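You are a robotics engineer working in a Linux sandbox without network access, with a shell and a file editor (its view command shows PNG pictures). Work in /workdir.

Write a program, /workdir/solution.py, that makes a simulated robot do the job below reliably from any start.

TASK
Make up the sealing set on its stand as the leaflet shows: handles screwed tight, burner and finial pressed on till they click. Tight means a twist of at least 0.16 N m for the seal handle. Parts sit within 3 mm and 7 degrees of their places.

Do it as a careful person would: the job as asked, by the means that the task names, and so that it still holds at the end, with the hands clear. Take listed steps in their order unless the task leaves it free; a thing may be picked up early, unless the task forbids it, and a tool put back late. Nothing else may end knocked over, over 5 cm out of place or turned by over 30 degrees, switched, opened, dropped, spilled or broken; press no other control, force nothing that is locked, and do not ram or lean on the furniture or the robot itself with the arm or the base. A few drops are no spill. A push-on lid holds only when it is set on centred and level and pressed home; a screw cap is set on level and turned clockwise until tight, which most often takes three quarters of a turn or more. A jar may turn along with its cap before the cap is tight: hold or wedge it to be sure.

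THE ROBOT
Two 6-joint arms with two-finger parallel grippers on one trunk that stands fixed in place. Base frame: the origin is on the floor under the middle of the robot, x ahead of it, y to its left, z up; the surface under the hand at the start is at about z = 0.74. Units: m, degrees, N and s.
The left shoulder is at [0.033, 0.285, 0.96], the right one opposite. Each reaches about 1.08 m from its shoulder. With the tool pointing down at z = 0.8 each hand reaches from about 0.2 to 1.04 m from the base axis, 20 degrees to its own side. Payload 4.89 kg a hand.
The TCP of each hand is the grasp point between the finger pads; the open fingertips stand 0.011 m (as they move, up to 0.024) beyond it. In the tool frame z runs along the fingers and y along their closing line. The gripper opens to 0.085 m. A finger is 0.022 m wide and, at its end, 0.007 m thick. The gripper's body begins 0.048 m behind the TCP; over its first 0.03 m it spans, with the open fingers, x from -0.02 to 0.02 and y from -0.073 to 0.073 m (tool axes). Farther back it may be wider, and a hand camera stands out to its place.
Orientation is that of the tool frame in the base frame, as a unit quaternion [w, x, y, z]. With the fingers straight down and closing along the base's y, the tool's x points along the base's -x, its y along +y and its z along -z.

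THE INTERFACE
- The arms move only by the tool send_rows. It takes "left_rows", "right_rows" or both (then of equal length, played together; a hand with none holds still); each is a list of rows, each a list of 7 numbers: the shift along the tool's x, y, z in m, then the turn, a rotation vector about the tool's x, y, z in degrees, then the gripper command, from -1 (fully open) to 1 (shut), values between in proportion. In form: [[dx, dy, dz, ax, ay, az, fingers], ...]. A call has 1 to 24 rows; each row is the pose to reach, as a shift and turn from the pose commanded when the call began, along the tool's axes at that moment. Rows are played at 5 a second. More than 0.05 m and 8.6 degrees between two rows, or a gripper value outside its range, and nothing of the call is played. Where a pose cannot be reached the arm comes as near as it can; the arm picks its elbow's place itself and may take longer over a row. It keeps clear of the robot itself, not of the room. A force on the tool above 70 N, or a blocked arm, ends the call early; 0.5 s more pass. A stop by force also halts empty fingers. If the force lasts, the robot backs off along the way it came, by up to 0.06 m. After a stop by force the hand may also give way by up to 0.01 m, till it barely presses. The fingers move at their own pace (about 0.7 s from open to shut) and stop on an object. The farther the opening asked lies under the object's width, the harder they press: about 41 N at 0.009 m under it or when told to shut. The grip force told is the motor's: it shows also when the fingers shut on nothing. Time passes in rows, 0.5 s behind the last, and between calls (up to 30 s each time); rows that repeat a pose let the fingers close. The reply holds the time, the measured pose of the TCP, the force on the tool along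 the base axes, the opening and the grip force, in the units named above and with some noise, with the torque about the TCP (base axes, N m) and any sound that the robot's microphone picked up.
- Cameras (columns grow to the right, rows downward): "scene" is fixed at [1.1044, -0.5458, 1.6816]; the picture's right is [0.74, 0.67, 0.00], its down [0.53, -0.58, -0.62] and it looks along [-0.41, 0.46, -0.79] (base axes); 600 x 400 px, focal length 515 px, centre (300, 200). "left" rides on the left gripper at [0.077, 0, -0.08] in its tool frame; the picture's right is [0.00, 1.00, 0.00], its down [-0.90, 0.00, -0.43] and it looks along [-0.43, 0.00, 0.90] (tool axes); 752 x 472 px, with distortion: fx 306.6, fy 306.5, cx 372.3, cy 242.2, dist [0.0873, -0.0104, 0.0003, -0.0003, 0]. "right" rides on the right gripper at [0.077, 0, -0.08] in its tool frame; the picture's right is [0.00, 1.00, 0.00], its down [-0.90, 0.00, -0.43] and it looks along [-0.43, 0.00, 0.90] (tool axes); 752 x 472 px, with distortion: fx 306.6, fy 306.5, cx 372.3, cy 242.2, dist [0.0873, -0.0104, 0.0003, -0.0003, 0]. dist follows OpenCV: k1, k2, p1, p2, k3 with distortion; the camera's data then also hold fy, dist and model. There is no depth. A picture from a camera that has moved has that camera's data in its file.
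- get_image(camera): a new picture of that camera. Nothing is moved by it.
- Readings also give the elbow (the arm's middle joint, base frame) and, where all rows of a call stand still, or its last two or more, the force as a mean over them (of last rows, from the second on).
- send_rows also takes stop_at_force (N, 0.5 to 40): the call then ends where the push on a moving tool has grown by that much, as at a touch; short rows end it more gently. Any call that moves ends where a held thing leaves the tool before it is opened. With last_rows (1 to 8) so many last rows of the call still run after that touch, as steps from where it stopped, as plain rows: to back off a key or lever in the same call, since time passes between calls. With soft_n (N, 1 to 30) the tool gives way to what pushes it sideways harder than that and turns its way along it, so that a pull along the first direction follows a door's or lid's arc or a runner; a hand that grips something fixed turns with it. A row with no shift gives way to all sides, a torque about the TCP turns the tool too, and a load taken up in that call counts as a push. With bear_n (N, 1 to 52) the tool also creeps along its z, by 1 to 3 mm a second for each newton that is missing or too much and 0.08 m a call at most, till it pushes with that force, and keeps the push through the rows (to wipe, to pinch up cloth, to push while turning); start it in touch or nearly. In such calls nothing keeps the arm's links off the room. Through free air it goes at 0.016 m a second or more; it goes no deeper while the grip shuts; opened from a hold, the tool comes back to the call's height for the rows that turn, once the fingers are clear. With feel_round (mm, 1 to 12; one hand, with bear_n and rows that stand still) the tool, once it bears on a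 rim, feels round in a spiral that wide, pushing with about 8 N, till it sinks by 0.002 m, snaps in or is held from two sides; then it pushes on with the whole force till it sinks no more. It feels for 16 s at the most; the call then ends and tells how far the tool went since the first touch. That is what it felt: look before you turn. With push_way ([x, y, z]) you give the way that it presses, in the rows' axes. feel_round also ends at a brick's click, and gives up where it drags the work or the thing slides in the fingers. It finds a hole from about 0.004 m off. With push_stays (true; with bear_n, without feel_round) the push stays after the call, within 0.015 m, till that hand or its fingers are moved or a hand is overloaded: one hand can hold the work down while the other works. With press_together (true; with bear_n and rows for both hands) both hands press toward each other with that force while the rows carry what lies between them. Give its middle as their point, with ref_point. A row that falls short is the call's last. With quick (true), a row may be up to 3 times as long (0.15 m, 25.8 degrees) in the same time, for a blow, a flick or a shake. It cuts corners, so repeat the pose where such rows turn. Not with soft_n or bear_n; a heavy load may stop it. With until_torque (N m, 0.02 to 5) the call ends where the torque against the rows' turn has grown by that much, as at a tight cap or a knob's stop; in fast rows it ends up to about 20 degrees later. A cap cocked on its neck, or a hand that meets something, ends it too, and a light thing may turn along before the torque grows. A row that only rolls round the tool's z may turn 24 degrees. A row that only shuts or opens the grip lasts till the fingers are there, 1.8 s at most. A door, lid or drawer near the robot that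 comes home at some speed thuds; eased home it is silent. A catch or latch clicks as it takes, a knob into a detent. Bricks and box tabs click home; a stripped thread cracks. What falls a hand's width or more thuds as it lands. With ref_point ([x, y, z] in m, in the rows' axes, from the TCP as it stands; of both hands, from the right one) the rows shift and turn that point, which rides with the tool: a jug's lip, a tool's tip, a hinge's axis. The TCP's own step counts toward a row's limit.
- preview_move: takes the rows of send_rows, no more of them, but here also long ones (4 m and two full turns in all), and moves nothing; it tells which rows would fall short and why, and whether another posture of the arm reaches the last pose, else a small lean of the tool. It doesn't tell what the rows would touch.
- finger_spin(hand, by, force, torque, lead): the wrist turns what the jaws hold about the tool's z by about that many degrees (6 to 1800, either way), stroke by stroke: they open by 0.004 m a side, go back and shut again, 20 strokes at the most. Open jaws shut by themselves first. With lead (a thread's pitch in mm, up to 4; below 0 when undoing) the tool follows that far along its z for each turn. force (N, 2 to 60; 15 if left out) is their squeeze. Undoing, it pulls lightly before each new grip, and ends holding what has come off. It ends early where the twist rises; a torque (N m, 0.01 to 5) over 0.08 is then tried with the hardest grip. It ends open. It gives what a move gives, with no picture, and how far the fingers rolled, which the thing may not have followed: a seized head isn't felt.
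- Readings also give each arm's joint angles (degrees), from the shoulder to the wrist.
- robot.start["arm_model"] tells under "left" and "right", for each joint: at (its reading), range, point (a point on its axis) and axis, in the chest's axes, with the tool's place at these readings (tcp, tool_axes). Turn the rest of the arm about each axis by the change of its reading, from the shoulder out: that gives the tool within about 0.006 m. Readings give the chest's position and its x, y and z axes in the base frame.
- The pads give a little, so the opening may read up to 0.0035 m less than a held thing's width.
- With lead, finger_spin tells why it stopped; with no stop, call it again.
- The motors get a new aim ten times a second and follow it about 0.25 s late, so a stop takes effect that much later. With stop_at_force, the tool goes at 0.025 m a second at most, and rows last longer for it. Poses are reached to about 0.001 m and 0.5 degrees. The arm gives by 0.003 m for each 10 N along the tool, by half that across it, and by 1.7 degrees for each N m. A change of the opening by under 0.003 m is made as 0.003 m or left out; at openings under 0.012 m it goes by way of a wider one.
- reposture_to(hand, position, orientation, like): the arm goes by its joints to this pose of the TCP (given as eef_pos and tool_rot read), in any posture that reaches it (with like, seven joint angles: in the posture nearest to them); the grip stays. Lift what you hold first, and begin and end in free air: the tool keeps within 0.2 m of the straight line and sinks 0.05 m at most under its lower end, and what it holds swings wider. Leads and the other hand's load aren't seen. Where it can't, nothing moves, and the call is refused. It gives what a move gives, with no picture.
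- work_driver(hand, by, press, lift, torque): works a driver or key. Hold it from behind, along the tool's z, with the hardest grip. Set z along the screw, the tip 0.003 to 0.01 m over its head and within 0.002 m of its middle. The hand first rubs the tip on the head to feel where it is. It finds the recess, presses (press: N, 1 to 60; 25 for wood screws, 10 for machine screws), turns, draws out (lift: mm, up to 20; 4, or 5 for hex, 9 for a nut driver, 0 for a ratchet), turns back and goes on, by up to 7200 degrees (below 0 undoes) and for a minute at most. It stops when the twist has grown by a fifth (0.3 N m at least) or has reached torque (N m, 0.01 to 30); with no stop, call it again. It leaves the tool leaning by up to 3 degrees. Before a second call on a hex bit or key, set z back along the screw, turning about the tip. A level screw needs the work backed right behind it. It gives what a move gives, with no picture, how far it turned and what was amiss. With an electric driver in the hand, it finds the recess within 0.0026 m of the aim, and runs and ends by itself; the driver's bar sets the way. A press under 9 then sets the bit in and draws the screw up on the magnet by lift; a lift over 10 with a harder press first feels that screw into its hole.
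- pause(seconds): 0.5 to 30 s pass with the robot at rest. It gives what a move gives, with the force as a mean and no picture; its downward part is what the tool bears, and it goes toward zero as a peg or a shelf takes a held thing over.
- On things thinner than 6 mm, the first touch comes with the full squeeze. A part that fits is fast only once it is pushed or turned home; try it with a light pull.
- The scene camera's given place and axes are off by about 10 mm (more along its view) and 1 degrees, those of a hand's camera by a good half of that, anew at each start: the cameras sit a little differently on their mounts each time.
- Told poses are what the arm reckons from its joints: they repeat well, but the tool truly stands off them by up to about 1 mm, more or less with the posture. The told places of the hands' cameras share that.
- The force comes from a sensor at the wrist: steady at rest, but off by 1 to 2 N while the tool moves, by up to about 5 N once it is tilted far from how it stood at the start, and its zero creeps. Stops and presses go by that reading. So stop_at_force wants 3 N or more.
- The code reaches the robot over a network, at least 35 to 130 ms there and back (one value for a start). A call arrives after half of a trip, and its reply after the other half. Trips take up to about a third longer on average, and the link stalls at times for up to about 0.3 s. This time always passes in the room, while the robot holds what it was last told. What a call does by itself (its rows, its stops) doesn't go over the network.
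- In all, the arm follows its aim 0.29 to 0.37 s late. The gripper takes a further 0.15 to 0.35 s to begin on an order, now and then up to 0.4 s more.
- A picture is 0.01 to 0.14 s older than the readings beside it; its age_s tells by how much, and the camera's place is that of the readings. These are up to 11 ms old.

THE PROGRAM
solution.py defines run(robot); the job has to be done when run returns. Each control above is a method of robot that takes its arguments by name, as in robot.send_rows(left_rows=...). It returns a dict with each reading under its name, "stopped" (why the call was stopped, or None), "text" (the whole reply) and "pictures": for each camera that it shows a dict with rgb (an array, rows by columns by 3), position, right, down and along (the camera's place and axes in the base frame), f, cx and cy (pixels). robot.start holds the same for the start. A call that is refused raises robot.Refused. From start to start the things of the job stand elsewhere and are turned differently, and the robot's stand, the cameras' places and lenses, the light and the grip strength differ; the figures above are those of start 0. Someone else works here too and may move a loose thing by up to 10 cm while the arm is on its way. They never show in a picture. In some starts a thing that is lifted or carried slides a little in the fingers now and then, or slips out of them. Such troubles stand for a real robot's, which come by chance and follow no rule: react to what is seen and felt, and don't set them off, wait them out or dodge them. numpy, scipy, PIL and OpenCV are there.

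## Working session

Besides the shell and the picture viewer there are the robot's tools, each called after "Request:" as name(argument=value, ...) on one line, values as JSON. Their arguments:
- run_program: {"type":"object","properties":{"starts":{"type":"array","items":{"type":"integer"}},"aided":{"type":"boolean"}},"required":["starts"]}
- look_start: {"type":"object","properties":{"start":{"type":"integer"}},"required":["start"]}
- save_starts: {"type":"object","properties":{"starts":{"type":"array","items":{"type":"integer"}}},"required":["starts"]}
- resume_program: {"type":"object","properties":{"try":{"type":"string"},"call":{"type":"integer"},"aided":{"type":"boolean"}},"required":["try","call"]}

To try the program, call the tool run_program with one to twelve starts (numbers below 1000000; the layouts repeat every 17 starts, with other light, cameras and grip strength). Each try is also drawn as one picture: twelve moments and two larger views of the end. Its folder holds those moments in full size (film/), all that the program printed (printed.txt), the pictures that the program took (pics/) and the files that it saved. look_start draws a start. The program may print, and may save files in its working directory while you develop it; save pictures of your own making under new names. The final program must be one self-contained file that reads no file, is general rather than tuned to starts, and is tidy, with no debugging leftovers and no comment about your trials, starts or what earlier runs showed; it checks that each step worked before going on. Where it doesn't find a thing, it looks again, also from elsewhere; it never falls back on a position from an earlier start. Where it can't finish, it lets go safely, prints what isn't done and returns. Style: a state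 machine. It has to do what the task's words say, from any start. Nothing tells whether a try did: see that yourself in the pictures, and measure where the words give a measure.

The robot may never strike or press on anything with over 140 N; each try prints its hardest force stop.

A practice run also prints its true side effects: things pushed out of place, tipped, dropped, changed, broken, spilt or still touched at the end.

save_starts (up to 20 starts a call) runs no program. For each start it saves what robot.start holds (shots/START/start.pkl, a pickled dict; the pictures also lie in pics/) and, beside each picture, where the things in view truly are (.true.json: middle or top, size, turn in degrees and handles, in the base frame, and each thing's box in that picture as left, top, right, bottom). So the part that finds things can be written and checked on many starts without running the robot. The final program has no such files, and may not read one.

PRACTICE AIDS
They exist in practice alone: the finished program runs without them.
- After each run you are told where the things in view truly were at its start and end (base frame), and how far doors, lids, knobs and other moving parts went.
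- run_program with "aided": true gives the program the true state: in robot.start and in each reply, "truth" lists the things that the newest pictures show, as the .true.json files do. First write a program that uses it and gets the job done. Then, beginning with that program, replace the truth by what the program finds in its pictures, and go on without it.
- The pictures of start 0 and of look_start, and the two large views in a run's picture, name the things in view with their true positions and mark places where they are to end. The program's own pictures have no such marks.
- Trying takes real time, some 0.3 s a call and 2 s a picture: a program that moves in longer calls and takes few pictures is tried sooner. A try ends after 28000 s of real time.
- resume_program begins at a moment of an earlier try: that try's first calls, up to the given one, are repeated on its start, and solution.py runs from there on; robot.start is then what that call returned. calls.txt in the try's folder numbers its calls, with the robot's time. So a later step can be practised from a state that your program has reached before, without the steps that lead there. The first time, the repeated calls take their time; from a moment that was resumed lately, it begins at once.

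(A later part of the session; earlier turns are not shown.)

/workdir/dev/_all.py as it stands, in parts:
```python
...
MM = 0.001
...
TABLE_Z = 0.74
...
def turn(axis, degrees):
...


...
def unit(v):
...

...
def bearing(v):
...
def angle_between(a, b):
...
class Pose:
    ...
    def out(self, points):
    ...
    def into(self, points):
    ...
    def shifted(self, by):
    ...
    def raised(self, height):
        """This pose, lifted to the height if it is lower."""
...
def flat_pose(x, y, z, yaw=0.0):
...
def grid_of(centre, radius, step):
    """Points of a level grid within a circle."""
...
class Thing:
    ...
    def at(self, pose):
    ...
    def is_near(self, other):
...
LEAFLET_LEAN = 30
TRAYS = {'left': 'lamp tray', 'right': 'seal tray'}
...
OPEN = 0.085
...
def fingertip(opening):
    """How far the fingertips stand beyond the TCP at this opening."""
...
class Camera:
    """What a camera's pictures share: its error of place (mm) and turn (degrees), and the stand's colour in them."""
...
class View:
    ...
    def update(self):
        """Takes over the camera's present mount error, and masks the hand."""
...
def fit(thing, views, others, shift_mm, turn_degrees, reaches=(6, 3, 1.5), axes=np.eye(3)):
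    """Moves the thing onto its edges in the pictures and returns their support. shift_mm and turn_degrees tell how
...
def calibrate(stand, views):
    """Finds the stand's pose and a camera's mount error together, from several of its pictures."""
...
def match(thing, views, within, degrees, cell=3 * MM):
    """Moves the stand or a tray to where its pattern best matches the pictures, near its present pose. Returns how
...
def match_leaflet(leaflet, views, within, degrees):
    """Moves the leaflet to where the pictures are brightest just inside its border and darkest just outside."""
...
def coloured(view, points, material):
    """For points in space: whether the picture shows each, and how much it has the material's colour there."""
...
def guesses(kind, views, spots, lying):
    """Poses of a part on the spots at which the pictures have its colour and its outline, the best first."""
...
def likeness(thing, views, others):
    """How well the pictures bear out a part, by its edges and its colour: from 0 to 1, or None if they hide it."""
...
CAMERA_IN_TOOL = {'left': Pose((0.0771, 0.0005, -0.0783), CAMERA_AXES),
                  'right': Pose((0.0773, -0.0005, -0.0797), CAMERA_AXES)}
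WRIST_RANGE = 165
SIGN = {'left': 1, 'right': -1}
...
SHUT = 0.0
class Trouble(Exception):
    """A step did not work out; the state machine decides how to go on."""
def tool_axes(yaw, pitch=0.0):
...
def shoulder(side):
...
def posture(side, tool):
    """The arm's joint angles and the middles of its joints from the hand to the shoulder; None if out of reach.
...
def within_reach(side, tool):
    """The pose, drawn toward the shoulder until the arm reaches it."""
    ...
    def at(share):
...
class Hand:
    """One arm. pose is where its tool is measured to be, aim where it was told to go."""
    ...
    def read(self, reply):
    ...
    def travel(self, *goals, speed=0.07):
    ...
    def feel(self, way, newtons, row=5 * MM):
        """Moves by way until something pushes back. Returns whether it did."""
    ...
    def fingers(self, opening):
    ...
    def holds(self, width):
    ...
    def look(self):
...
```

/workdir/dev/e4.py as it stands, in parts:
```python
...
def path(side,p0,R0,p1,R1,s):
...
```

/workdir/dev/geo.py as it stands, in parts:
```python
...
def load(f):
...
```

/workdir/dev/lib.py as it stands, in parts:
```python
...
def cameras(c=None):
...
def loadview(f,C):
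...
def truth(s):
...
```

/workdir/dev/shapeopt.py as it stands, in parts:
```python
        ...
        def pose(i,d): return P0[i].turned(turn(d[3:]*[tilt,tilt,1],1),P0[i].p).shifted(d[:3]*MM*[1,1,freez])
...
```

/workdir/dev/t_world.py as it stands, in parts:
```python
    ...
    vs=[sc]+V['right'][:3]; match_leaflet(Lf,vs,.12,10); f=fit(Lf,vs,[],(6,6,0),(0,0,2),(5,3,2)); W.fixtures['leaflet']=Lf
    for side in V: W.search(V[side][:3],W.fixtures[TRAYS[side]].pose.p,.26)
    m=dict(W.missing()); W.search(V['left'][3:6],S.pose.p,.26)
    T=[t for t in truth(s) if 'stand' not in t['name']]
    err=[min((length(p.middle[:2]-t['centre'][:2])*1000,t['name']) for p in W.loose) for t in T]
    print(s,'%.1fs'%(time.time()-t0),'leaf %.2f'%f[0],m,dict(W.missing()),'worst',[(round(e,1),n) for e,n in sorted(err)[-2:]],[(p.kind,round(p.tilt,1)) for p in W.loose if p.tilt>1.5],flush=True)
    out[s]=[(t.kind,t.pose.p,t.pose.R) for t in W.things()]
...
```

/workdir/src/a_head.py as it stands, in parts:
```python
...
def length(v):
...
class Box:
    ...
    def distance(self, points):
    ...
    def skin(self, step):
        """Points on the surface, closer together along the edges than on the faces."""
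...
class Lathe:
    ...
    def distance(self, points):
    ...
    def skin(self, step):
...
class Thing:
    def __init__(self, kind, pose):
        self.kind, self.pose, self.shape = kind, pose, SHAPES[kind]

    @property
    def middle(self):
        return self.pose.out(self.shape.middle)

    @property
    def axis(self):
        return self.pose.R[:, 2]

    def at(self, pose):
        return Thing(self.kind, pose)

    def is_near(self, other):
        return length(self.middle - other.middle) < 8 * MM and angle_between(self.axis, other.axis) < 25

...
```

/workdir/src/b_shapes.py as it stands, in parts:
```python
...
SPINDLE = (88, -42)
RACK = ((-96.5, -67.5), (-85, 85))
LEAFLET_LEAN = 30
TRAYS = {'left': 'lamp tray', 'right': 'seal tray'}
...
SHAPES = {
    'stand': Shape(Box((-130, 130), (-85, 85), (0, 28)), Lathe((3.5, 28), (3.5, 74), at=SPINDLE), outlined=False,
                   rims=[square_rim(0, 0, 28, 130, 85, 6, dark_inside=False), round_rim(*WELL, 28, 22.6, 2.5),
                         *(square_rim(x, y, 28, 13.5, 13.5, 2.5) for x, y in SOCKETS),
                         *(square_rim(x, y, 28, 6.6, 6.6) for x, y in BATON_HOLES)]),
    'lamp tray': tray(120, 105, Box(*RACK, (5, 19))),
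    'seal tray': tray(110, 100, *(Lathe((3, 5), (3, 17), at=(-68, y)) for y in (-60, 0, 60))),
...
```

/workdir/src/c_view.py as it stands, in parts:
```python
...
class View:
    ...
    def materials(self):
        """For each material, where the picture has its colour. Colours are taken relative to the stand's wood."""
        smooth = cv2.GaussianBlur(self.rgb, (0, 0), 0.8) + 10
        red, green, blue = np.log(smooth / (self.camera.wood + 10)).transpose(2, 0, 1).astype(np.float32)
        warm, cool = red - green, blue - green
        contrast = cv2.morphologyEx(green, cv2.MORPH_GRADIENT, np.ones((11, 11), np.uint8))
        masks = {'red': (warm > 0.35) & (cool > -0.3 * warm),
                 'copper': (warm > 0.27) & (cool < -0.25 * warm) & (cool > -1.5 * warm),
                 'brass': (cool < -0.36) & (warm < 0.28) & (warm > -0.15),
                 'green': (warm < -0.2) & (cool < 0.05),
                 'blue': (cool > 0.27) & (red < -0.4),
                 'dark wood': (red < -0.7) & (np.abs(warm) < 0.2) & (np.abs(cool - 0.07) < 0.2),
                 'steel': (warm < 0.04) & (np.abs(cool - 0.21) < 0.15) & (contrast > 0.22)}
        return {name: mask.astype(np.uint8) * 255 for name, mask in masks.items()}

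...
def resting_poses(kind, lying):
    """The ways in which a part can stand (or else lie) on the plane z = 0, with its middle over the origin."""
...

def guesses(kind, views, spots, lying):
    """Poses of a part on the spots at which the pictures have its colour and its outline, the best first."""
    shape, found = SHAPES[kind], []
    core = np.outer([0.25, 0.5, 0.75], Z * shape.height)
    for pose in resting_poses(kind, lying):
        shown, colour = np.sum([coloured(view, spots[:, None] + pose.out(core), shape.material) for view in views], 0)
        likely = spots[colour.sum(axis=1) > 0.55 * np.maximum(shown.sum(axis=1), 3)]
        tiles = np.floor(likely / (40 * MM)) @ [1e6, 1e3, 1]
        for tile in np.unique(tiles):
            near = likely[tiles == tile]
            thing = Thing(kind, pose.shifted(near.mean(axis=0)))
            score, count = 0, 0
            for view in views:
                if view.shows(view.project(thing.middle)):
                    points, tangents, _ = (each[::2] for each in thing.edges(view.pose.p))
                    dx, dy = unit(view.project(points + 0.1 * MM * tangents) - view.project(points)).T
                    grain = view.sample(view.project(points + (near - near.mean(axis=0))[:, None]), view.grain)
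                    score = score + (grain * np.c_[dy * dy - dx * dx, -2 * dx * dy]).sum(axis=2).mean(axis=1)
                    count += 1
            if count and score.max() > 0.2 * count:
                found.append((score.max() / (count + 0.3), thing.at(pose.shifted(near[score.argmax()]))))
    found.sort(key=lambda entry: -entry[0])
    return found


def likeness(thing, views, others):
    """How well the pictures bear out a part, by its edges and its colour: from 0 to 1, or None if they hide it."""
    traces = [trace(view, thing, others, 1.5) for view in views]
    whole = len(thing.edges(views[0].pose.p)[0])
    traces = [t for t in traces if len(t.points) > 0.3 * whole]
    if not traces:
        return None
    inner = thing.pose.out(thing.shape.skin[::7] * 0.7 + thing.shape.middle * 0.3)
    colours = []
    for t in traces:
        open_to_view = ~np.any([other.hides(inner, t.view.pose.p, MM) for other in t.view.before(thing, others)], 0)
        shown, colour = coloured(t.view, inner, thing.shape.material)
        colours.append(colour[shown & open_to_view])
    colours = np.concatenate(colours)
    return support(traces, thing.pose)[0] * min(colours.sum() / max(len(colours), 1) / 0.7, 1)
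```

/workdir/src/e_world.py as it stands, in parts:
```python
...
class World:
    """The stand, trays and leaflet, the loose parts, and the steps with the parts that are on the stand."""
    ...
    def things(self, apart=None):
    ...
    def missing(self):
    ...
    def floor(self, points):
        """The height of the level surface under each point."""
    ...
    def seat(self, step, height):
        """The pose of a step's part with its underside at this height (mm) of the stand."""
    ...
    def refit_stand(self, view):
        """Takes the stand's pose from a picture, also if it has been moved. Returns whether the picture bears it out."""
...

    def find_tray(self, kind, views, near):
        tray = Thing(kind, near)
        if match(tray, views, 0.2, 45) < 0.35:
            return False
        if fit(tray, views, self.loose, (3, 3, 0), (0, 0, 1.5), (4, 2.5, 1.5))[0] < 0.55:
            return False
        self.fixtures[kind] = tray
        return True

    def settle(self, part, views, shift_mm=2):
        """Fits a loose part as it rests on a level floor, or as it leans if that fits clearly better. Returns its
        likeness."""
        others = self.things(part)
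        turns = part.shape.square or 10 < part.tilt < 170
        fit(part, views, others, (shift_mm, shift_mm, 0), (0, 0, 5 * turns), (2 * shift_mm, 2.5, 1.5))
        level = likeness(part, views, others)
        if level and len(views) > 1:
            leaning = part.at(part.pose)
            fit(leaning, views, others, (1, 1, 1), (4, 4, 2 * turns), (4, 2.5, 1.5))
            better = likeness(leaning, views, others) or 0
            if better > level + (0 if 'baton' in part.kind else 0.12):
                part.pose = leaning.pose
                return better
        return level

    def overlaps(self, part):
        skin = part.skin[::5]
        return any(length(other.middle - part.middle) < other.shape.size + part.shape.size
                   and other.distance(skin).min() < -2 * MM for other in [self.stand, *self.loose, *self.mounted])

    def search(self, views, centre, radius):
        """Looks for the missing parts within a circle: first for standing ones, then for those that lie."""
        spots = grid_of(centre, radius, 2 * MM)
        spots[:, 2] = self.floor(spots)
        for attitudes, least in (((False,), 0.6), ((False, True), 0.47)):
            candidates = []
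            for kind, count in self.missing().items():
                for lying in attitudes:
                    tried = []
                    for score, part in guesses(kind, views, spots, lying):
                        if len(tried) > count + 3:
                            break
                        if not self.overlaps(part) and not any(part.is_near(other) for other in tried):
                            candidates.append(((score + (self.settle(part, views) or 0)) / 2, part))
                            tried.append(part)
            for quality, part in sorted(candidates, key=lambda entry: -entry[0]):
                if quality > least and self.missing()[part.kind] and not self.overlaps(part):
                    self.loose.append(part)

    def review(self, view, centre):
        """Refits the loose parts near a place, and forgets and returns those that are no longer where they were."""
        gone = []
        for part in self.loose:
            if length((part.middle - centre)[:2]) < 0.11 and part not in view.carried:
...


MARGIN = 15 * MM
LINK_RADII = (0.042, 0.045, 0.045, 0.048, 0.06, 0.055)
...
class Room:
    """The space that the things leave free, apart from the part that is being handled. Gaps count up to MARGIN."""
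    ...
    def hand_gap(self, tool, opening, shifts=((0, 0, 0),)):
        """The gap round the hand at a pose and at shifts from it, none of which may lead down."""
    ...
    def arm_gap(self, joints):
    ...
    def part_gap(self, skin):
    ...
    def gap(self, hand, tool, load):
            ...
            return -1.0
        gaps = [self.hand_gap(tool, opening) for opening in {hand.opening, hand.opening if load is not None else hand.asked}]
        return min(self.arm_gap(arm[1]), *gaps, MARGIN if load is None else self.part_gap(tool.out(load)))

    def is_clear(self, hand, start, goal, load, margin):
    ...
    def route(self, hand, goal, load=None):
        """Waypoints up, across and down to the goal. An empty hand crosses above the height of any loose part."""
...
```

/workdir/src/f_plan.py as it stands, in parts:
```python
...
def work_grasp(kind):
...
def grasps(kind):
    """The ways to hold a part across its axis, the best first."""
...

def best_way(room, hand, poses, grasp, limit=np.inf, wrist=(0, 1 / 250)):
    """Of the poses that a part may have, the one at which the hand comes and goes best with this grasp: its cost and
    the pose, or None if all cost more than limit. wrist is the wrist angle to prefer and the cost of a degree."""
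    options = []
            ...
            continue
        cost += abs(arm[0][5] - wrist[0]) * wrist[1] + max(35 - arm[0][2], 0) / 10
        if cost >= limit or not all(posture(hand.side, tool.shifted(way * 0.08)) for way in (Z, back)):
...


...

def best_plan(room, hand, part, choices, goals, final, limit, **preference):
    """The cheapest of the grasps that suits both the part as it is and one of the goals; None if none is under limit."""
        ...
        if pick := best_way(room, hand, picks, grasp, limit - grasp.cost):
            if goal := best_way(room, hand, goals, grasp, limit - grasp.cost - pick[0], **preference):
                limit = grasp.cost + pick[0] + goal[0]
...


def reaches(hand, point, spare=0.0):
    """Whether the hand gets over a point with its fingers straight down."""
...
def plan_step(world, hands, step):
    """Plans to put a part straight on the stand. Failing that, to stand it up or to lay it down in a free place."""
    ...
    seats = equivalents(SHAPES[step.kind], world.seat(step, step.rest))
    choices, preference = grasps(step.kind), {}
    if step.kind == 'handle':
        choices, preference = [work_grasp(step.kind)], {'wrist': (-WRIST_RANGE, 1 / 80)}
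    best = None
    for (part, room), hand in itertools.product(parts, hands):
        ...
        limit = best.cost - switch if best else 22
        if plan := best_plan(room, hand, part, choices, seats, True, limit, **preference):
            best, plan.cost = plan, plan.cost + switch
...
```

View /workdir/dev/img/t.png

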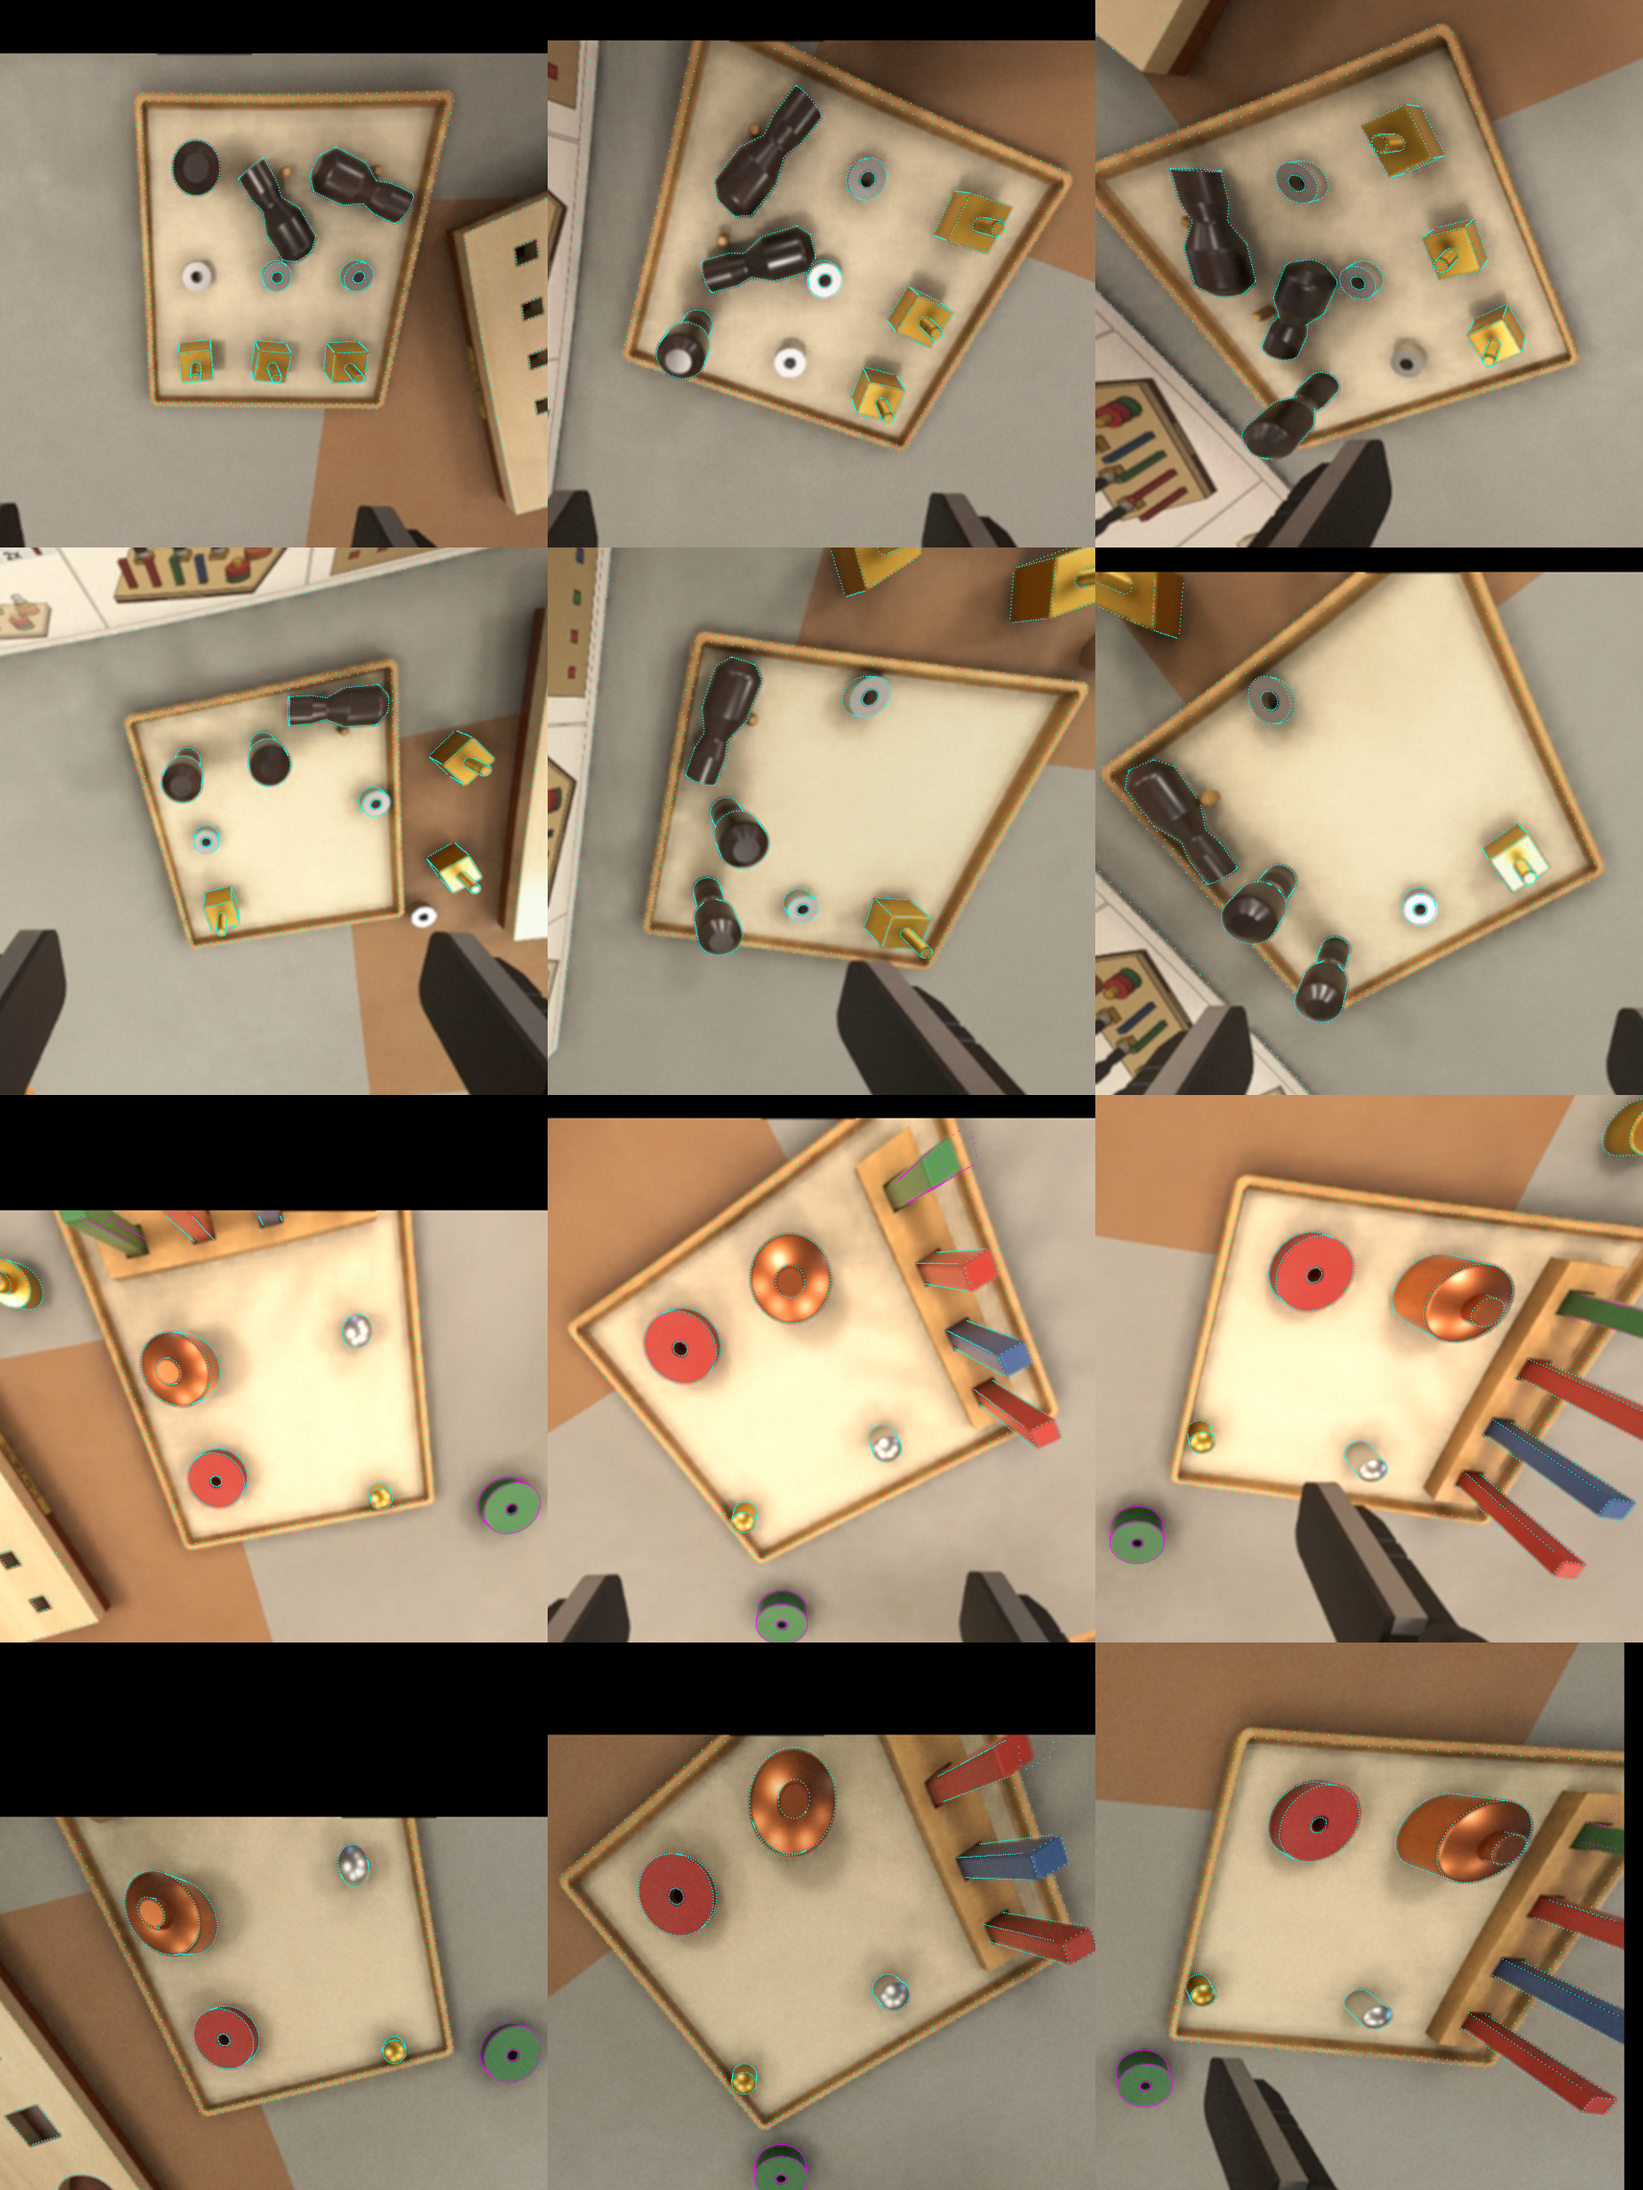

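```bash
cd /workdir && python - <<'E'
s=open('src/e_world.py').read()
i=s.index("    def search(");j=s.index("    def review(")
s=s[:i]+'''    def search(self, *areas):
        """Looks for the missing parts in areas, each given by its middle and pictures of it: first for clear standing
        ones, then for all."""
        grids = [grid_of(centre, 0.26, 2 * MM) for centre, _ in areas]
        for spots in grids:
            spots[:, 2] = self.floor(spots)
        for attitudes, least in (((False,), 0.62), ((False, True), 0.5)):
            candidates = []
            for (kind, count), lying in itertools.product(self.missing().items(), attitudes):
                for spots, (_, views) in zip(grids, areas):
                    tried = []
                    for score, part in guesses(kind, views, spots, lying):
                        if len(tried) > count + 3 or score < least - 0.3:
                            break
                        if not self.overlaps(part) and not any(part.is_near(other) for other in tried):
                            candidates.append(((score + (self.settle(part, views) or 0)) / 2, part))
                            tried.append(part)
            for quality, part in sorted(candidates, key=lambda entry: -entry[0]):
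                if quality > least and self.missing()[part.kind] and not self.overlaps(part):
                    part.quality = quality
                    self.loose.append(part)

'''+s[j:]
open('src/e_world.py','w').write(s)
s=open('dev/t_world.py').read()
s=s.replace("    for side in V: W.search(V[side][:3],W.fixtures[TRAYS[side]].pose.p,.26)\n    m=dict(W.missing()); W.search(V['left'][3:6],S.pose.p,.26)\n","    W.search(*[(W.fixtures[TRAYS[side]].pose.p,V[side][:3]) for side in V],(S.pose.p,V['left'][3:6])); m=sorted((round(p.quality,2),p.kind) for p in W.loose)[:3]\n")
s=s.replace("print(s,","print(s,").replace("m,dict(W","' '.join('%.2f %s'%a for a in m),dict(W")
open('dev/t_world.py','w').write(s)
E
python dev/t_world.py
cat > dev/t1.py <<'E'
import sys; sys.path.insert(0,'/workdir/dev')
from lib import *
cal=pickle.load(open('dev/cal2.pkl','rb')); Wd=pickle.load(open('dev/worlds.pkl','rb'))
for s,p in ((5,(.640,.155)),(8,(.559,.459))):
    C=cameras(cal[s][0]); T=[Thing(k,Pose(p,R)) for k,p,R in Wd[s]]; tr=[t for t in T if t.kind=='lamp tray'][0]
    V=[loadview(f'runs/007_start{s}/L{i}.pkl',C) for i in range(3)]
    k='green baton' if s==5 else 'red baton'
    b=Thing(k,Pose((*p,.745),tr.pose.R))
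    print([coloured(v,b.pose.out(np.outer([.25,.5,.75],Z*.09)),b.shape.material) for v in V], fit(b,V,[tr],(2,2,0),(0,0,5),(4,2.5,1.5)),likeness(b,V,[tr]),b.pose.p*1000)
    print([(round(a,2),t.pose.p[:2]*1000,round(bearing(t.pose.R[:,0]))) for a,t in guesses(k,V,grid_of(np.r_[p,.745],.02,.002),False)][:6],bearing(tr.pose.R[:,0]))
for s in Wd:
    T=[Thing(k,Pose(p,R)) for k,p,R in Wd[s]]; tr={t.kind:t for t in T}
    print(s,np.array(sorted([tuple(tr['lamp tray'].pose.into(t['centre'])[:2]*1000) for t in truth(s) if 'baton' in t['name']],key=lambda a:a[1])).round().astype(int).ravel(),np.array([tr['seal tray'].pose.into(t.middle)[:2]*1000 for t in T if t.kind=='handle' and t.tilt<5]).round().astype(int).ravel())
E
python dev/t1.py
```

```text
0 18.7s leaf 0.51 0.63 handle 0.64 green baton 0.66 die {} worst [(1.8, 'seal die'), (65.5, 'seal ferrule')] [('handle', 86.0)]
1 11.1s leaf 0.59 0.61 red baton 0.63 red baton 0.65 blue baton {} worst [(1.0, 'wax baton'), (1.1, 'wax baton')] []
2 29.4s leaf 0.59 0.58 burner 0.64 blue baton 0.66 red baton {'green baton': 1} worst [(42.4, 'wax baton'), (66.0, 'seal ferrule')] [('handle', 84.3)]
4 30.5s leaf 0.69 0.53 green baton 0.59 red baton 0.65 red baton {} worst [(1.1, 'seal die'), (43.1, 'seal ferrule')] [('handle', 86.0)]
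5 17.6s leaf 0.52 0.62 red baton 0.64 blue baton 0.64 red baton {} worst [(0.6, 'seal die'), (0.7, 'seal ferrule')] [('handle', 86.0)]
6 24.5s leaf 0.60 0.56 green baton 0.64 red baton 0.65 red baton {} worst [(0.9, 'seal handle'), (1.3, 'seal ferrule')] [('handle', 86.0)]
8 18.8s leaf 0.70 0.55 blue baton 0.57 red baton 0.59 red baton {} worst [(5.5, 'wax baton'), (6.3, 'wax baton')] [('red baton', 1.9)]
9 11.4s leaf 0.53 0.60 green baton 0.64 burner 0.64 red baton {} worst [(3.8, 'wax baton'), (59.2, 'seal ferrule')] [('snuffer', 1.9)]
11 20.6s leaf 0.68 0.69 burner 0.70 red baton 0.72 die {} worst [(1.2, 'seal handle'), (60.7, 'seal ferrule')] [('handle', 86.0), ('handle', 86.0)]
12 7.4s leaf 0.41 0.64 red baton 0.65 red baton 0.70 die {} worst [(40.0, 'seal die'), (64.9, 'seal ferrule')] []
14 10.8s leaf 0.49 0.59 red baton 0.66 red baton 0.70 burner {} worst [(52.6, 'seal ferrule'), (59.7, 'seal handle')] []
16 20.7s leaf 0.53 0.65 red baton 0.65 red baton 0.67 blue baton {} worst [(4.2, 'wax baton'), (66.5, 'seal ferrule')] [('lamp', 2.1), ('green baton', 2.8), ('handle', 86.0)]
[(array([ True,  True,  True]), array([0.02, 0.75, 1.  ])), (array([ True,  True,  True]), array([0., 0., 1.])), (array([ True,  True,  True]), array([1., 1., 1.]))] (0.8584659099578857, 262) 0.6930585040209117 [640.03 154.8  745.  ]
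[(np.float64(0.47), array([632., 153.]), 10), (np.float64(0.47), array([636., 153.]), 20), (np.float64(0.4), array([634., 155.]), 0), (np.float64(0.4), array([640., 155.]), 0), (np.float64(0.38), array([640., 153.]), 10), (np.float64(0.34), array([634., 155.]), 80)] 11.111883320307818
[(array([False, False, False]), array([0., 0., 0.])), (array([ True,  True,  True]), array([1., 1., 1.])), (array([ True,  True, False]), array([1., 1., 0.]))] (0.741524338722229, 171) 0.7567375898361206 [558.94 458.23 745.  ]
[(np.float64(0.38), array([549., 457.]), 10), (np.float64(0.33), array([555., 459.]), 0), (np.float64(0.31), array([553., 457.]), 20), (np.float64(0.29), array([547., 459.]), 80), (np.float64(0.28), array([561., 457.]), 10), (np.float64(0.27), array([561., 459.]), 0)] 15.052619912575523
0 [-83 -63 -83 -21 -82  21 -83  63] [-68 -60 -68   0]
1 [-82 -63 -83 -21 -83  21 -83  63] [-67  61 -68  60 -68 -60]
2 [-84 -63 -84 -21 -84  21 -85  63] [-68 -60 -68   0]
4 [-83 -63 -83 -21 -83  21 -83  63] [-68 -61 -68  -1]
5 [-83 -62 -83 -20 -83  21 -83  64] [-68  60 -68 -60]
6 [-83 -64 -83 -21 -83  21 -83  63] [-68 -60 -68   0]
8 [-83 -61 -83 -19 -82  23 -82  65] [-67  59 -68 -60 -68  60]
9 [-83 -63 -83 -21 -84  21 -83  63] [-68 -60 -68   0 -69   0]
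11 [-83 -64 -83 -22 -83  20 -83  62] [-68 -60]
12 [-83 -62 -82 -21 -83  21 -83  63] [-68  59 -68  60 -67 -60]
14 [-82 -62 -82 -20 -81  22 -81  64] [-68  59 -68  60 -68   0]
16 [-84 -62 -84 -20 -83  22 -84  64] [-68 -61 -68   0]
```

```bash
cd /workdir && python - <<'E'
s=open('src/c_view.py').read()
i=s.index("def guesses(");j=s.index("        tiles = np.floor")
s=s[:i]+'''def guesses(kind, views, spots, lying):
    """Poses of a part on the spots at which the pictures have its colour and its outline, the best first."""
    shape, poses, found = SHAPES[kind], resting_poses(kind, lying), []

    def with_colour(among, points, share):
        shown, colour = np.sum([coloured(view, among[:, None] + points, shape.material) for view in views], axis=0)
        return among[colour.sum(axis=1) > share * np.maximum(shown.sum(axis=1), len(points))]

    heights = {round(pose.out(shape.middle)[2], 3) for pose in poses}
    spots = with_colour(spots, np.outer(list(heights), Z), 0.15)
    for pose in poses:
        likely = with_colour(spots, pose.out(np.outer([0.25, 0.5, 0.75], Z * shape.height)), 0.5)
'''+s[j:]
s=s.replace("'green': (warm < -0.2) & (cool < 0.05)","'green': (warm < -0.13) & (cool < 0.05)")
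s=s.replace("inner = thing.pose.out(thing.shape.skin[::7] * 0.7 + thing.shape.middle * 0.3)","inner = thing.inside")
open('src/c_view.py','w').write(s)
s=open('src/a_head.py').read()
s=s.replace("length(self.middle - other.middle) < 8 * MM","length(self.middle - other.middle) < 4 * MM")
s=s.replace('''    @property
    def tilt(self):''','''    @property
    def inside(self):
        return self.pose.out(self.shape.skin[::7] * 0.7 + self.shape.middle * 0.3)

    @property
    def tilt(self):''')
open('src/a_head.py','w').write(s)
s=open('src/e_world.py').read()
s=s.replace('''        skin = part.skin[::5]
''','').replace("and other.distance(skin).min() < -2 * MM for other in [self.stand, *self.loose, *self.mounted])","and other.distance(part.inside).min() < 0 for other in [self.stand, *self.loose, *self.mounted])")
s=s.replace("len(tried) > count + 3","len(tried) > count + 4")
open('src/e_world.py','w').write(s)
s=open('src/b_shapes.py').read()
s=s.replace("RACK = ((-96.5, -67.5), (-85, 85))\n","").replace("Box(*RACK, (5, 19))","Box((-97.5, -68.5), (-85, 85), (5, 19))")
open('src/b_shapes.py','w').write(s)
E
python dev/t_world.py
```

```text
0 12.1s leaf 0.51 0.63 handle 0.64 green baton 0.66 die {} worst [(1.4, 'seal die'), (1.8, 'seal die')] [('handle', 86.0)]
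1 12.5s leaf 0.59 0.61 red baton 0.63 red baton 0.65 blue baton {} worst [(1.0, 'wax baton'), (1.1, 'wax baton')] [('handle', 86.0)]
2 12.7s leaf 0.59 0.56 green baton 0.64 blue baton 0.64 burner {} worst [(1.6, 'lamp snuffer'), (1.8, 'wax baton')] [('handle', 84.3)]
4 18.5s leaf 0.69 0.59 green baton 0.59 red baton 0.65 red baton {} worst [(0.8, 'seal ferrule'), (1.1, 'seal die')] [('handle', 86.0)]
5 15.2s leaf 0.52 0.59 burner 0.62 red baton 0.64 blue baton {} worst [(0.6, 'seal die'), (0.7, 'seal ferrule')] [('handle', 86.0), ('burner', 1.9)]
6 15.2s leaf 0.60 0.60 green baton 0.64 red baton 0.65 red baton {} worst [(0.9, 'seal handle'), (1.3, 'seal ferrule')] [('handle', 86.0)]
8 13.9s leaf 0.70 0.55 blue baton 0.57 red baton 0.59 red baton {} worst [(5.5, 'wax baton'), (6.3, 'wax baton')] [('handle', 86.0), ('red baton', 1.9)]
9 13.4s leaf 0.53 0.60 green baton 0.64 burner 0.64 red baton {} worst [(1.7, 'seal die'), (3.8, 'wax baton')] [('snuffer', 1.9), ('handle', 86.0)]
11 14.1s leaf 0.68 0.68 burner 0.70 red baton 0.72 die {} worst [(1.1, 'seal ferrule'), (1.2, 'seal handle')] [('handle', 86.0), ('handle', 86.0)]
12 14.5s leaf 0.41 0.64 red baton 0.65 red baton 0.67 die {} worst [(1.1, 'wax baton'), (1.4, 'seal handle')] [('handle', 86.0)]
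14 5.0s leaf 0.49 0.59 red baton 0.66 red baton 0.70 burner {} worst [(1.2, 'lamp snuffer'), (1.5, 'seal handle')] []
16 15.3s leaf 0.53 0.65 red baton 0.65 red baton 0.67 blue baton {} worst [(1.8, 'wax baton'), (4.2, 'wax baton')] [('lamp', 2.1), ('green baton', 2.8), ('handle', 86.0)]
```

```bash
cd /workdir && python - <<'E'
s=open('src/e_world.py').read()
i=s.index("    def find_tray(");j=s.index("    def overlaps(")
s=s[:i]+'''    def find_tray(self, kind, views, near):
        """Looks for a tray round a place. Returns whether its rim is clearly seen."""
        tray = Thing(kind, flat_pose(*near[:2], TABLE_Z))
        if match(tray, views, 0.2, 45) < 0.35:
            return False
        sure = fit(tray, views, self.loose, (3, 3, 0), (0, 0, 1.5), (4, 2.5, 1.5))[0] > 0.55
        if sure or kind not in self.fixtures:
            self.fixtures[kind] = tray
        return sure

    def find_leaflet(self, views):
        """The leaflet leans back behind the seal tray."""
        behind = Pose((-0.16, 0, 0), turn(Z, 90) @ turn(X, 90 - LEAFLET_LEAN))
        leaflet = self.fixtures['leaflet'] = Thing('leaflet', self.fixtures['seal tray'].pose @ behind)
        match_leaflet(leaflet, views, 0.12, 10)
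        fit(leaflet, views, [], (6, 6, 0), (0, 0, 2), (5, 3, 2))

    def settle(self, part, views, shift_mm=2, others=None):
        """Fits a loose part as it rests on a level floor, or as it leans if that fits clearly better. Returns its
        likeness."""
        others = self.things(part) if others is None else others
        turns = part.shape.square or 10 < part.tilt < 170
        fit(part, views, others, (shift_mm, shift_mm, 0), (0, 0, 5 * turns), (2 * shift_mm, 2.5, 1.5))
        level = likeness(part, views, others)
        if level and len(views) > 1:
            leaning = part.at(part.pose)
            fit(leaning, views, others, (1, 1, 1), (4, 4, 2 * turns), (4, 2.5, 1.5))
            better = likeness(leaning, views, others) or 0
            if better > level + 0.12 and angle_between(leaning.axis, part.axis) > 3:
                part.pose = leaning.pose
                return better
        return level

'''+s[j:]
i=s.index("    def review(");j=s.index("MARGIN = 15")
s=s[:i]+'''    def review(self, views, centre, radius):
        """Refits the loose parts near a place, and forgets and returns those that are no longer where they were."""
        gone = []
        for part in self.loose:
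            if length((part.middle - centre)[:2]) < radius and part not in views[0].carried:
                seen = part.at(part.pose)
                like = self.settle(seen, views, 2.5, self.things(part))
                if like is not None and like < 0.3:
                    gone.append(part)
                elif like is not None and like > 0.55:
                    part.pose = seen.pose
        self.loose = [part for part in self.loose if part not in gone]
        return gone


'''+s[j:]
s=s.replace("                    part.quality = quality\n","")
s=s.replace('''        gaps = [self.hand_gap(tool, opening) for opening in {hand.opening, hand.opening if load is not None else hand.asked}]
        return min(self.arm_gap(arm[1]), *gaps, MARGIN if load is None else self.part_gap(tool.out(load)))
''','''        return min(self.arm_gap(arm[1]), self.hand_gap(tool, hand.opening),
                   self.hand_gap(tool, hand.asked) if load is None else self.part_gap(tool.out(load)))
''')
open('src/e_world.py','w').write(s)
s=open('src/f_plan.py').read()
s=s.replace("def best_way(room, hand, poses, grasp, limit=np.inf, wrist=(0, 1 / 250)):","def best_way(room, hand, poses, grasp, limit=np.inf, wound_back=False):")
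s=s.replace("wrist is the wrist angle to prefer and the cost of a degree.","wound_back leaves the wrist room to screw.")
s=s.replace("cost += abs(arm[0][5] - wrist[0]) * wrist[1] + max(35 - arm[0][2], 0) / 10","_, _, elbow, _, _, wrist = arm[0]\n        cost += max(35 - elbow, 0) / 10 + (abs(wrist + WRIST_RANGE) / 80 if wound_back else abs(wrist) / 250)")
s=s.replace("def best_plan(room, hand, part, choices, goals, final, limit, **preference):","def best_plan(room, hand, part, choices, goals, final, limit):")
s=s.replace("limit - grasp.cost - pick[0], **preference)","limit - grasp.cost - pick[0], final and part.kind == 'handle')")
s=s.replace('''    choices, preference = grasps(step.kind), {}
    if step.kind == 'handle':
        choices, preference = [work_grasp(step.kind)], {'wrist': (-WRIST_RANGE, 1 / 80)}
''','''    choices = [work_grasp(step.kind)] if step.kind == 'handle' else grasps(step.kind)
''').replace("True, limit, **preference)","True, limit)")
open('src/f_plan.py','w').write(s)
E
cat > src/g_job.py <<'E'


# ---------------------------------------------------------------- the job

SIGHT = unit(np.array([-0.3, 0, 1]))
TIGHT = 0.25
THREAD_LEAD = 1 * MM
MOST_SETBACKS = 8


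class State(Enum):
    SURVEY = auto()     # find the stand, trays, leaflet and parts, and calibrate the cameras
    CHOOSE = auto()     # take the next step of the leaflet
    FIND = auto()       # look again for parts that aren't where they were
    PLAN = auto()       # choose the part, the hand and the grasp
    APPROACH = auto()   # go over the part and look at it
    GRASP = auto()
    CARRY = auto()      # go over the goal and look at it and at the part in the fingers
    INSERT = auto()
    SET_DOWN = auto()   # put the part in a free place, to take it anew
    SCREW = auto()
    PRESS = auto()
    CHECK = auto()      # see that the part is home
    INSPECT = auto()    # see that the whole set is in place
    RECOVER = auto()
    FINISH = auto()
    END = auto()


class Job:
    def __init__(self, robot):
        self.robot, self.world = robot, World()
        self.hands = [Hand(robot, 'right'), Hand(robot, 'left')]
        self.step = self.plan = self.held = self.last_seen = None
        self.surveyed, self.setbacks, self.inspections = False, 0, 0

    def run(self):
        state = State.SURVEY
        while state is not State.END:
            try:
                state = getattr(self, state.name.lower())()
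            except (Trouble, self.robot.Refused) as trouble:
                print(f'{self.step.name if self.step else "survey"}, {state.name}: {trouble}')
                state = State.END if state is State.FINISH else State.RECOVER
        undone = [step.name for step in self.world.steps if not step.done]
        print('Not done: ' + ', '.join(undone) if undone else 'The sealing set is made up.')

    # -------- moving and looking

    @property
    def hand(self):
        return self.hands[0]

    def go(self, goal):
        """Takes the working hand, and what it holds, to a pose by a free way."""
        if self.held is None:
            self.hand.travel(*Room(self.world).route(self.hand, goal))
        else:
            part = self.plan.part
            load = self.held.out(part.shape.skin[::3])
            self.hand.travel(*Room(self.world, part).route(self.hand, goal, load), speed=0.05)

    def park(self):
        sign = SIGN[self.hand.side]
        self.go(Pose((0.36, 0.6 * sign, 1.13), tool_axes(30 * sign)))

    def use(self, hand):
        if hand is not self.hand:
            self.park()
            self.hands.reverse()

    def use_nearest(self, place):
        if not reaches(self.hand, place):
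            self.use(min(self.hands, key=lambda hand: length(shoulder(hand.side) - place)))

    def look_at(self, target, yaw, distance, pitch=0):
        side = self.hand.side
        R = tool_axes(bearing(target - shoulder(side)) + yaw, pitch)
        self.hand.asked = OPEN
        self.go(within_reach(side, Pose(target - R @ (CAMERA_IN_TOOL[side].p + distance * SIGHT), R)))
        return self.hand.look()

    def look_round(self, target, distance=0.27):
        """Pictures from three sides, a little different after each setback."""
        wrist = posture(self.hand.side, self.hand.aim)
        way = 1 if wrist and wrist[0][5] > 0 else -1
        swerve = 17 * (self.setbacks % 3)
        return [self.look_at(target, way * yaw + swerve, distance) for yaw in (-110, 0, 110)]

    def hover(self, part, grasp):
        """The pose from which the hand goes straight along its fingers to a grasp."""
        tool = part.pose @ grasp.tool
        tips = tool.out(Z * fingertip(grasp.opening))
        rise = max(part.skin[:, 2].max() + 0.02, TABLE_Z + 0.075, tips[2] + 0.03) - tips[2]
        return within_reach(self.hand.side, tool.shifted(tool.R[:, 2] * max(rise / tool.R[2, 2], -0.11)))

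    def close_in(self, part, grasp):
        """From the hover pose, goes round the part and shuts the fingers."""
        hand, tool = self.hand, part.pose @ grasp.tool
        way = tool.R[:, 2] * min((tool.p - hand.aim.p) @ tool.R[:, 2], 0.08)
        hand.travel(tool.shifted(-way), speed=0.03)
        if hand.feel(way, 5) and length(hand.pose.p - tool.p) > 1.5 * MM:
            raise Trouble('the fingers met something on their way')
        hand.fingers(SHUT)
        if grasp.width and not hand.holds(grasp.width):
            raise Trouble(f'the fingers shut to {hand.opening / MM:.0f} mm, not on the part')

    def let_go(self, part, grasp):
        hand = self.hand
        hand.fingers(grasp.opening)
        self.held = None
        back = -hand.aim.R[:, 2]
        clear = part.skin[:, 2].max() + 0.02 - hand.aim.out(Z * fingertip(grasp.opening))[2]
        hand.travel(within_reach(hand.side, hand.aim.shifted(back * np.clip(clear / back[2], 0.03, 0.1))), speed=0.03)

    def forget(self, part):
        self.last_seen = part.middle
        self.world.loose = [other for other in self.world.loose if other is not part]

    # -------- states

    def survey(self):
        world = self.world
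        for hand in self.hands:
            hand.travel(hand.aim.raised(1.1))
        start_views = [View(self.robot.start['pictures'][hand.side], hand.camera) for hand in self.hands]
        for _ in self.hands:
            self.use(self.hands[1])
        scene = View(self.robot.get_image(camera='scene')['pictures']['scene'], Camera())
        self.find_stand([scene, *start_views])
        areas = []
        for hand in sorted(self.hands, key=lambda each: each.side != 'right'):
            self.use(hand)
            kind = TRAYS[hand.side]
            beside = world.stand.pose.p + 0.28 * SIGN[hand.side] * Y
            overview = self.look_at(beside, 0, 0.4)
            world.find_tray(kind, [overview], beside)
            if kind == 'seal tray' and kind in world.fixtures:
                world.find_leaflet([scene, overview])
            areas.append((world.stand.pose.p, self.calibrate_camera()))
            overview.update()
            near = world.fixtures[kind].pose.p if kind in world.fixtures else beside
            views = self.look_round(near + 0.02 * Z)
            if not world.find_tray(kind, [overview, *views], near):
                raise Trouble(f'the {kind} is not in sight')
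            areas.append((world.fixtures[kind].pose.p, [overview, *views]))
            if kind == 'seal tray':
                align(scene, world.stand)
                world.find_leaflet([scene, overview, *views])
        world.search(*areas[1:])
        self.surveyed = True
        return State.CHOOSE

    def find_stand(self, views):
        for yaw in (0, -40, 40):
            stands = [Thing('stand', flat_pose(0.75, 0.05, TABLE_Z)) for _ in views]
            scores = [match(stand, [view], 0.36, 180, 5 * MM) for stand, view in zip(stands, views)]
            if max(scores) > 0.5:
                self.world.fixtures['stand'] = stands[np.argmax(scores)]
                return
            views = [self.look_at(np.array([0.75, 0, TABLE_Z]), yaw, 0.45)]
        raise Trouble('the stand is not in sight')

    def calibrate_camera(self):
        stand, views = self.world.stand, []
        for distance in (0.25, 0.3):
            views += self.look_round(stand.middle, distance)
            views.append(self.look_at(stand.middle, 30, distance, 25))
            if calibrate(stand, views):
                return views
        raise Trouble(f'the {self.hand.side} camera cannot be calibrated on the stand')

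    def choose(self):
        step = next((step for step in self.world.steps if not step.done), None)
        if step is None:
            return State.INSPECT
        if step is not self.step:
            self.step, self.setbacks = step, 0
        if step.part:
            return self.fastening()
        return State.PLAN if any(part.kind == step.kind for part in self.world.loose) else State.FIND

    def fastening(self):
        if self.step.kind == 'handle':
            return State.SCREW
        return State.PRESS if SHAPES[self.step.kind].work else State.CHECK

    def find(self):
        world, step = self.world, self.step
        middle = world.stand.pose.p
        places = [] if self.last_seen is None else [self.last_seen]
        places += [*(world.fixtures[kind].pose.p for kind in TRAYS.values()), middle]
        places += [middle + [ahead, aside, 0] for ahead in (0.17, -0.2) for aside in (0, 0.3, -0.3)]
        self.last_seen = None
        for place in places:
            self.look_over(np.array([*place[:2], TABLE_Z + 0.02]))
            if step.part or any(part.kind == step.kind for part in world.loose):
                return State.CHOOSE
        raise Trouble('the part is nowhere to be seen')

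    def look_over(self, place):
        """Brings what is known of the things round a place up to date."""
        world, step = self.world, self.step
        self.use_nearest(place)
        views = self.look_round(place, 0.29)
        for kind in TRAYS.values():
            if length(world.fixtures[kind].pose.p - place) < 0.25:
                world.find_tray(kind, views, world.fixtures[kind].pose.p)
        if length(world.stand.pose.p - place) < 0.25 and world.refit_stand(views):
            seated = Thing(step.kind, world.seat(step, step.rest))
            if (world.fit_seated(seated, views) or 0) > 0.6 and abs(world.sits_at(seated) - step.rest) < 2:
                step.part = seated
        world.review(views, place, 0.2)
        world.search((place, views))

    def plan(self):
        self.plan = plan_step(self.world, self.hands, self.step)
        return State.APPROACH
E
echo
```

```text
(no output)
```

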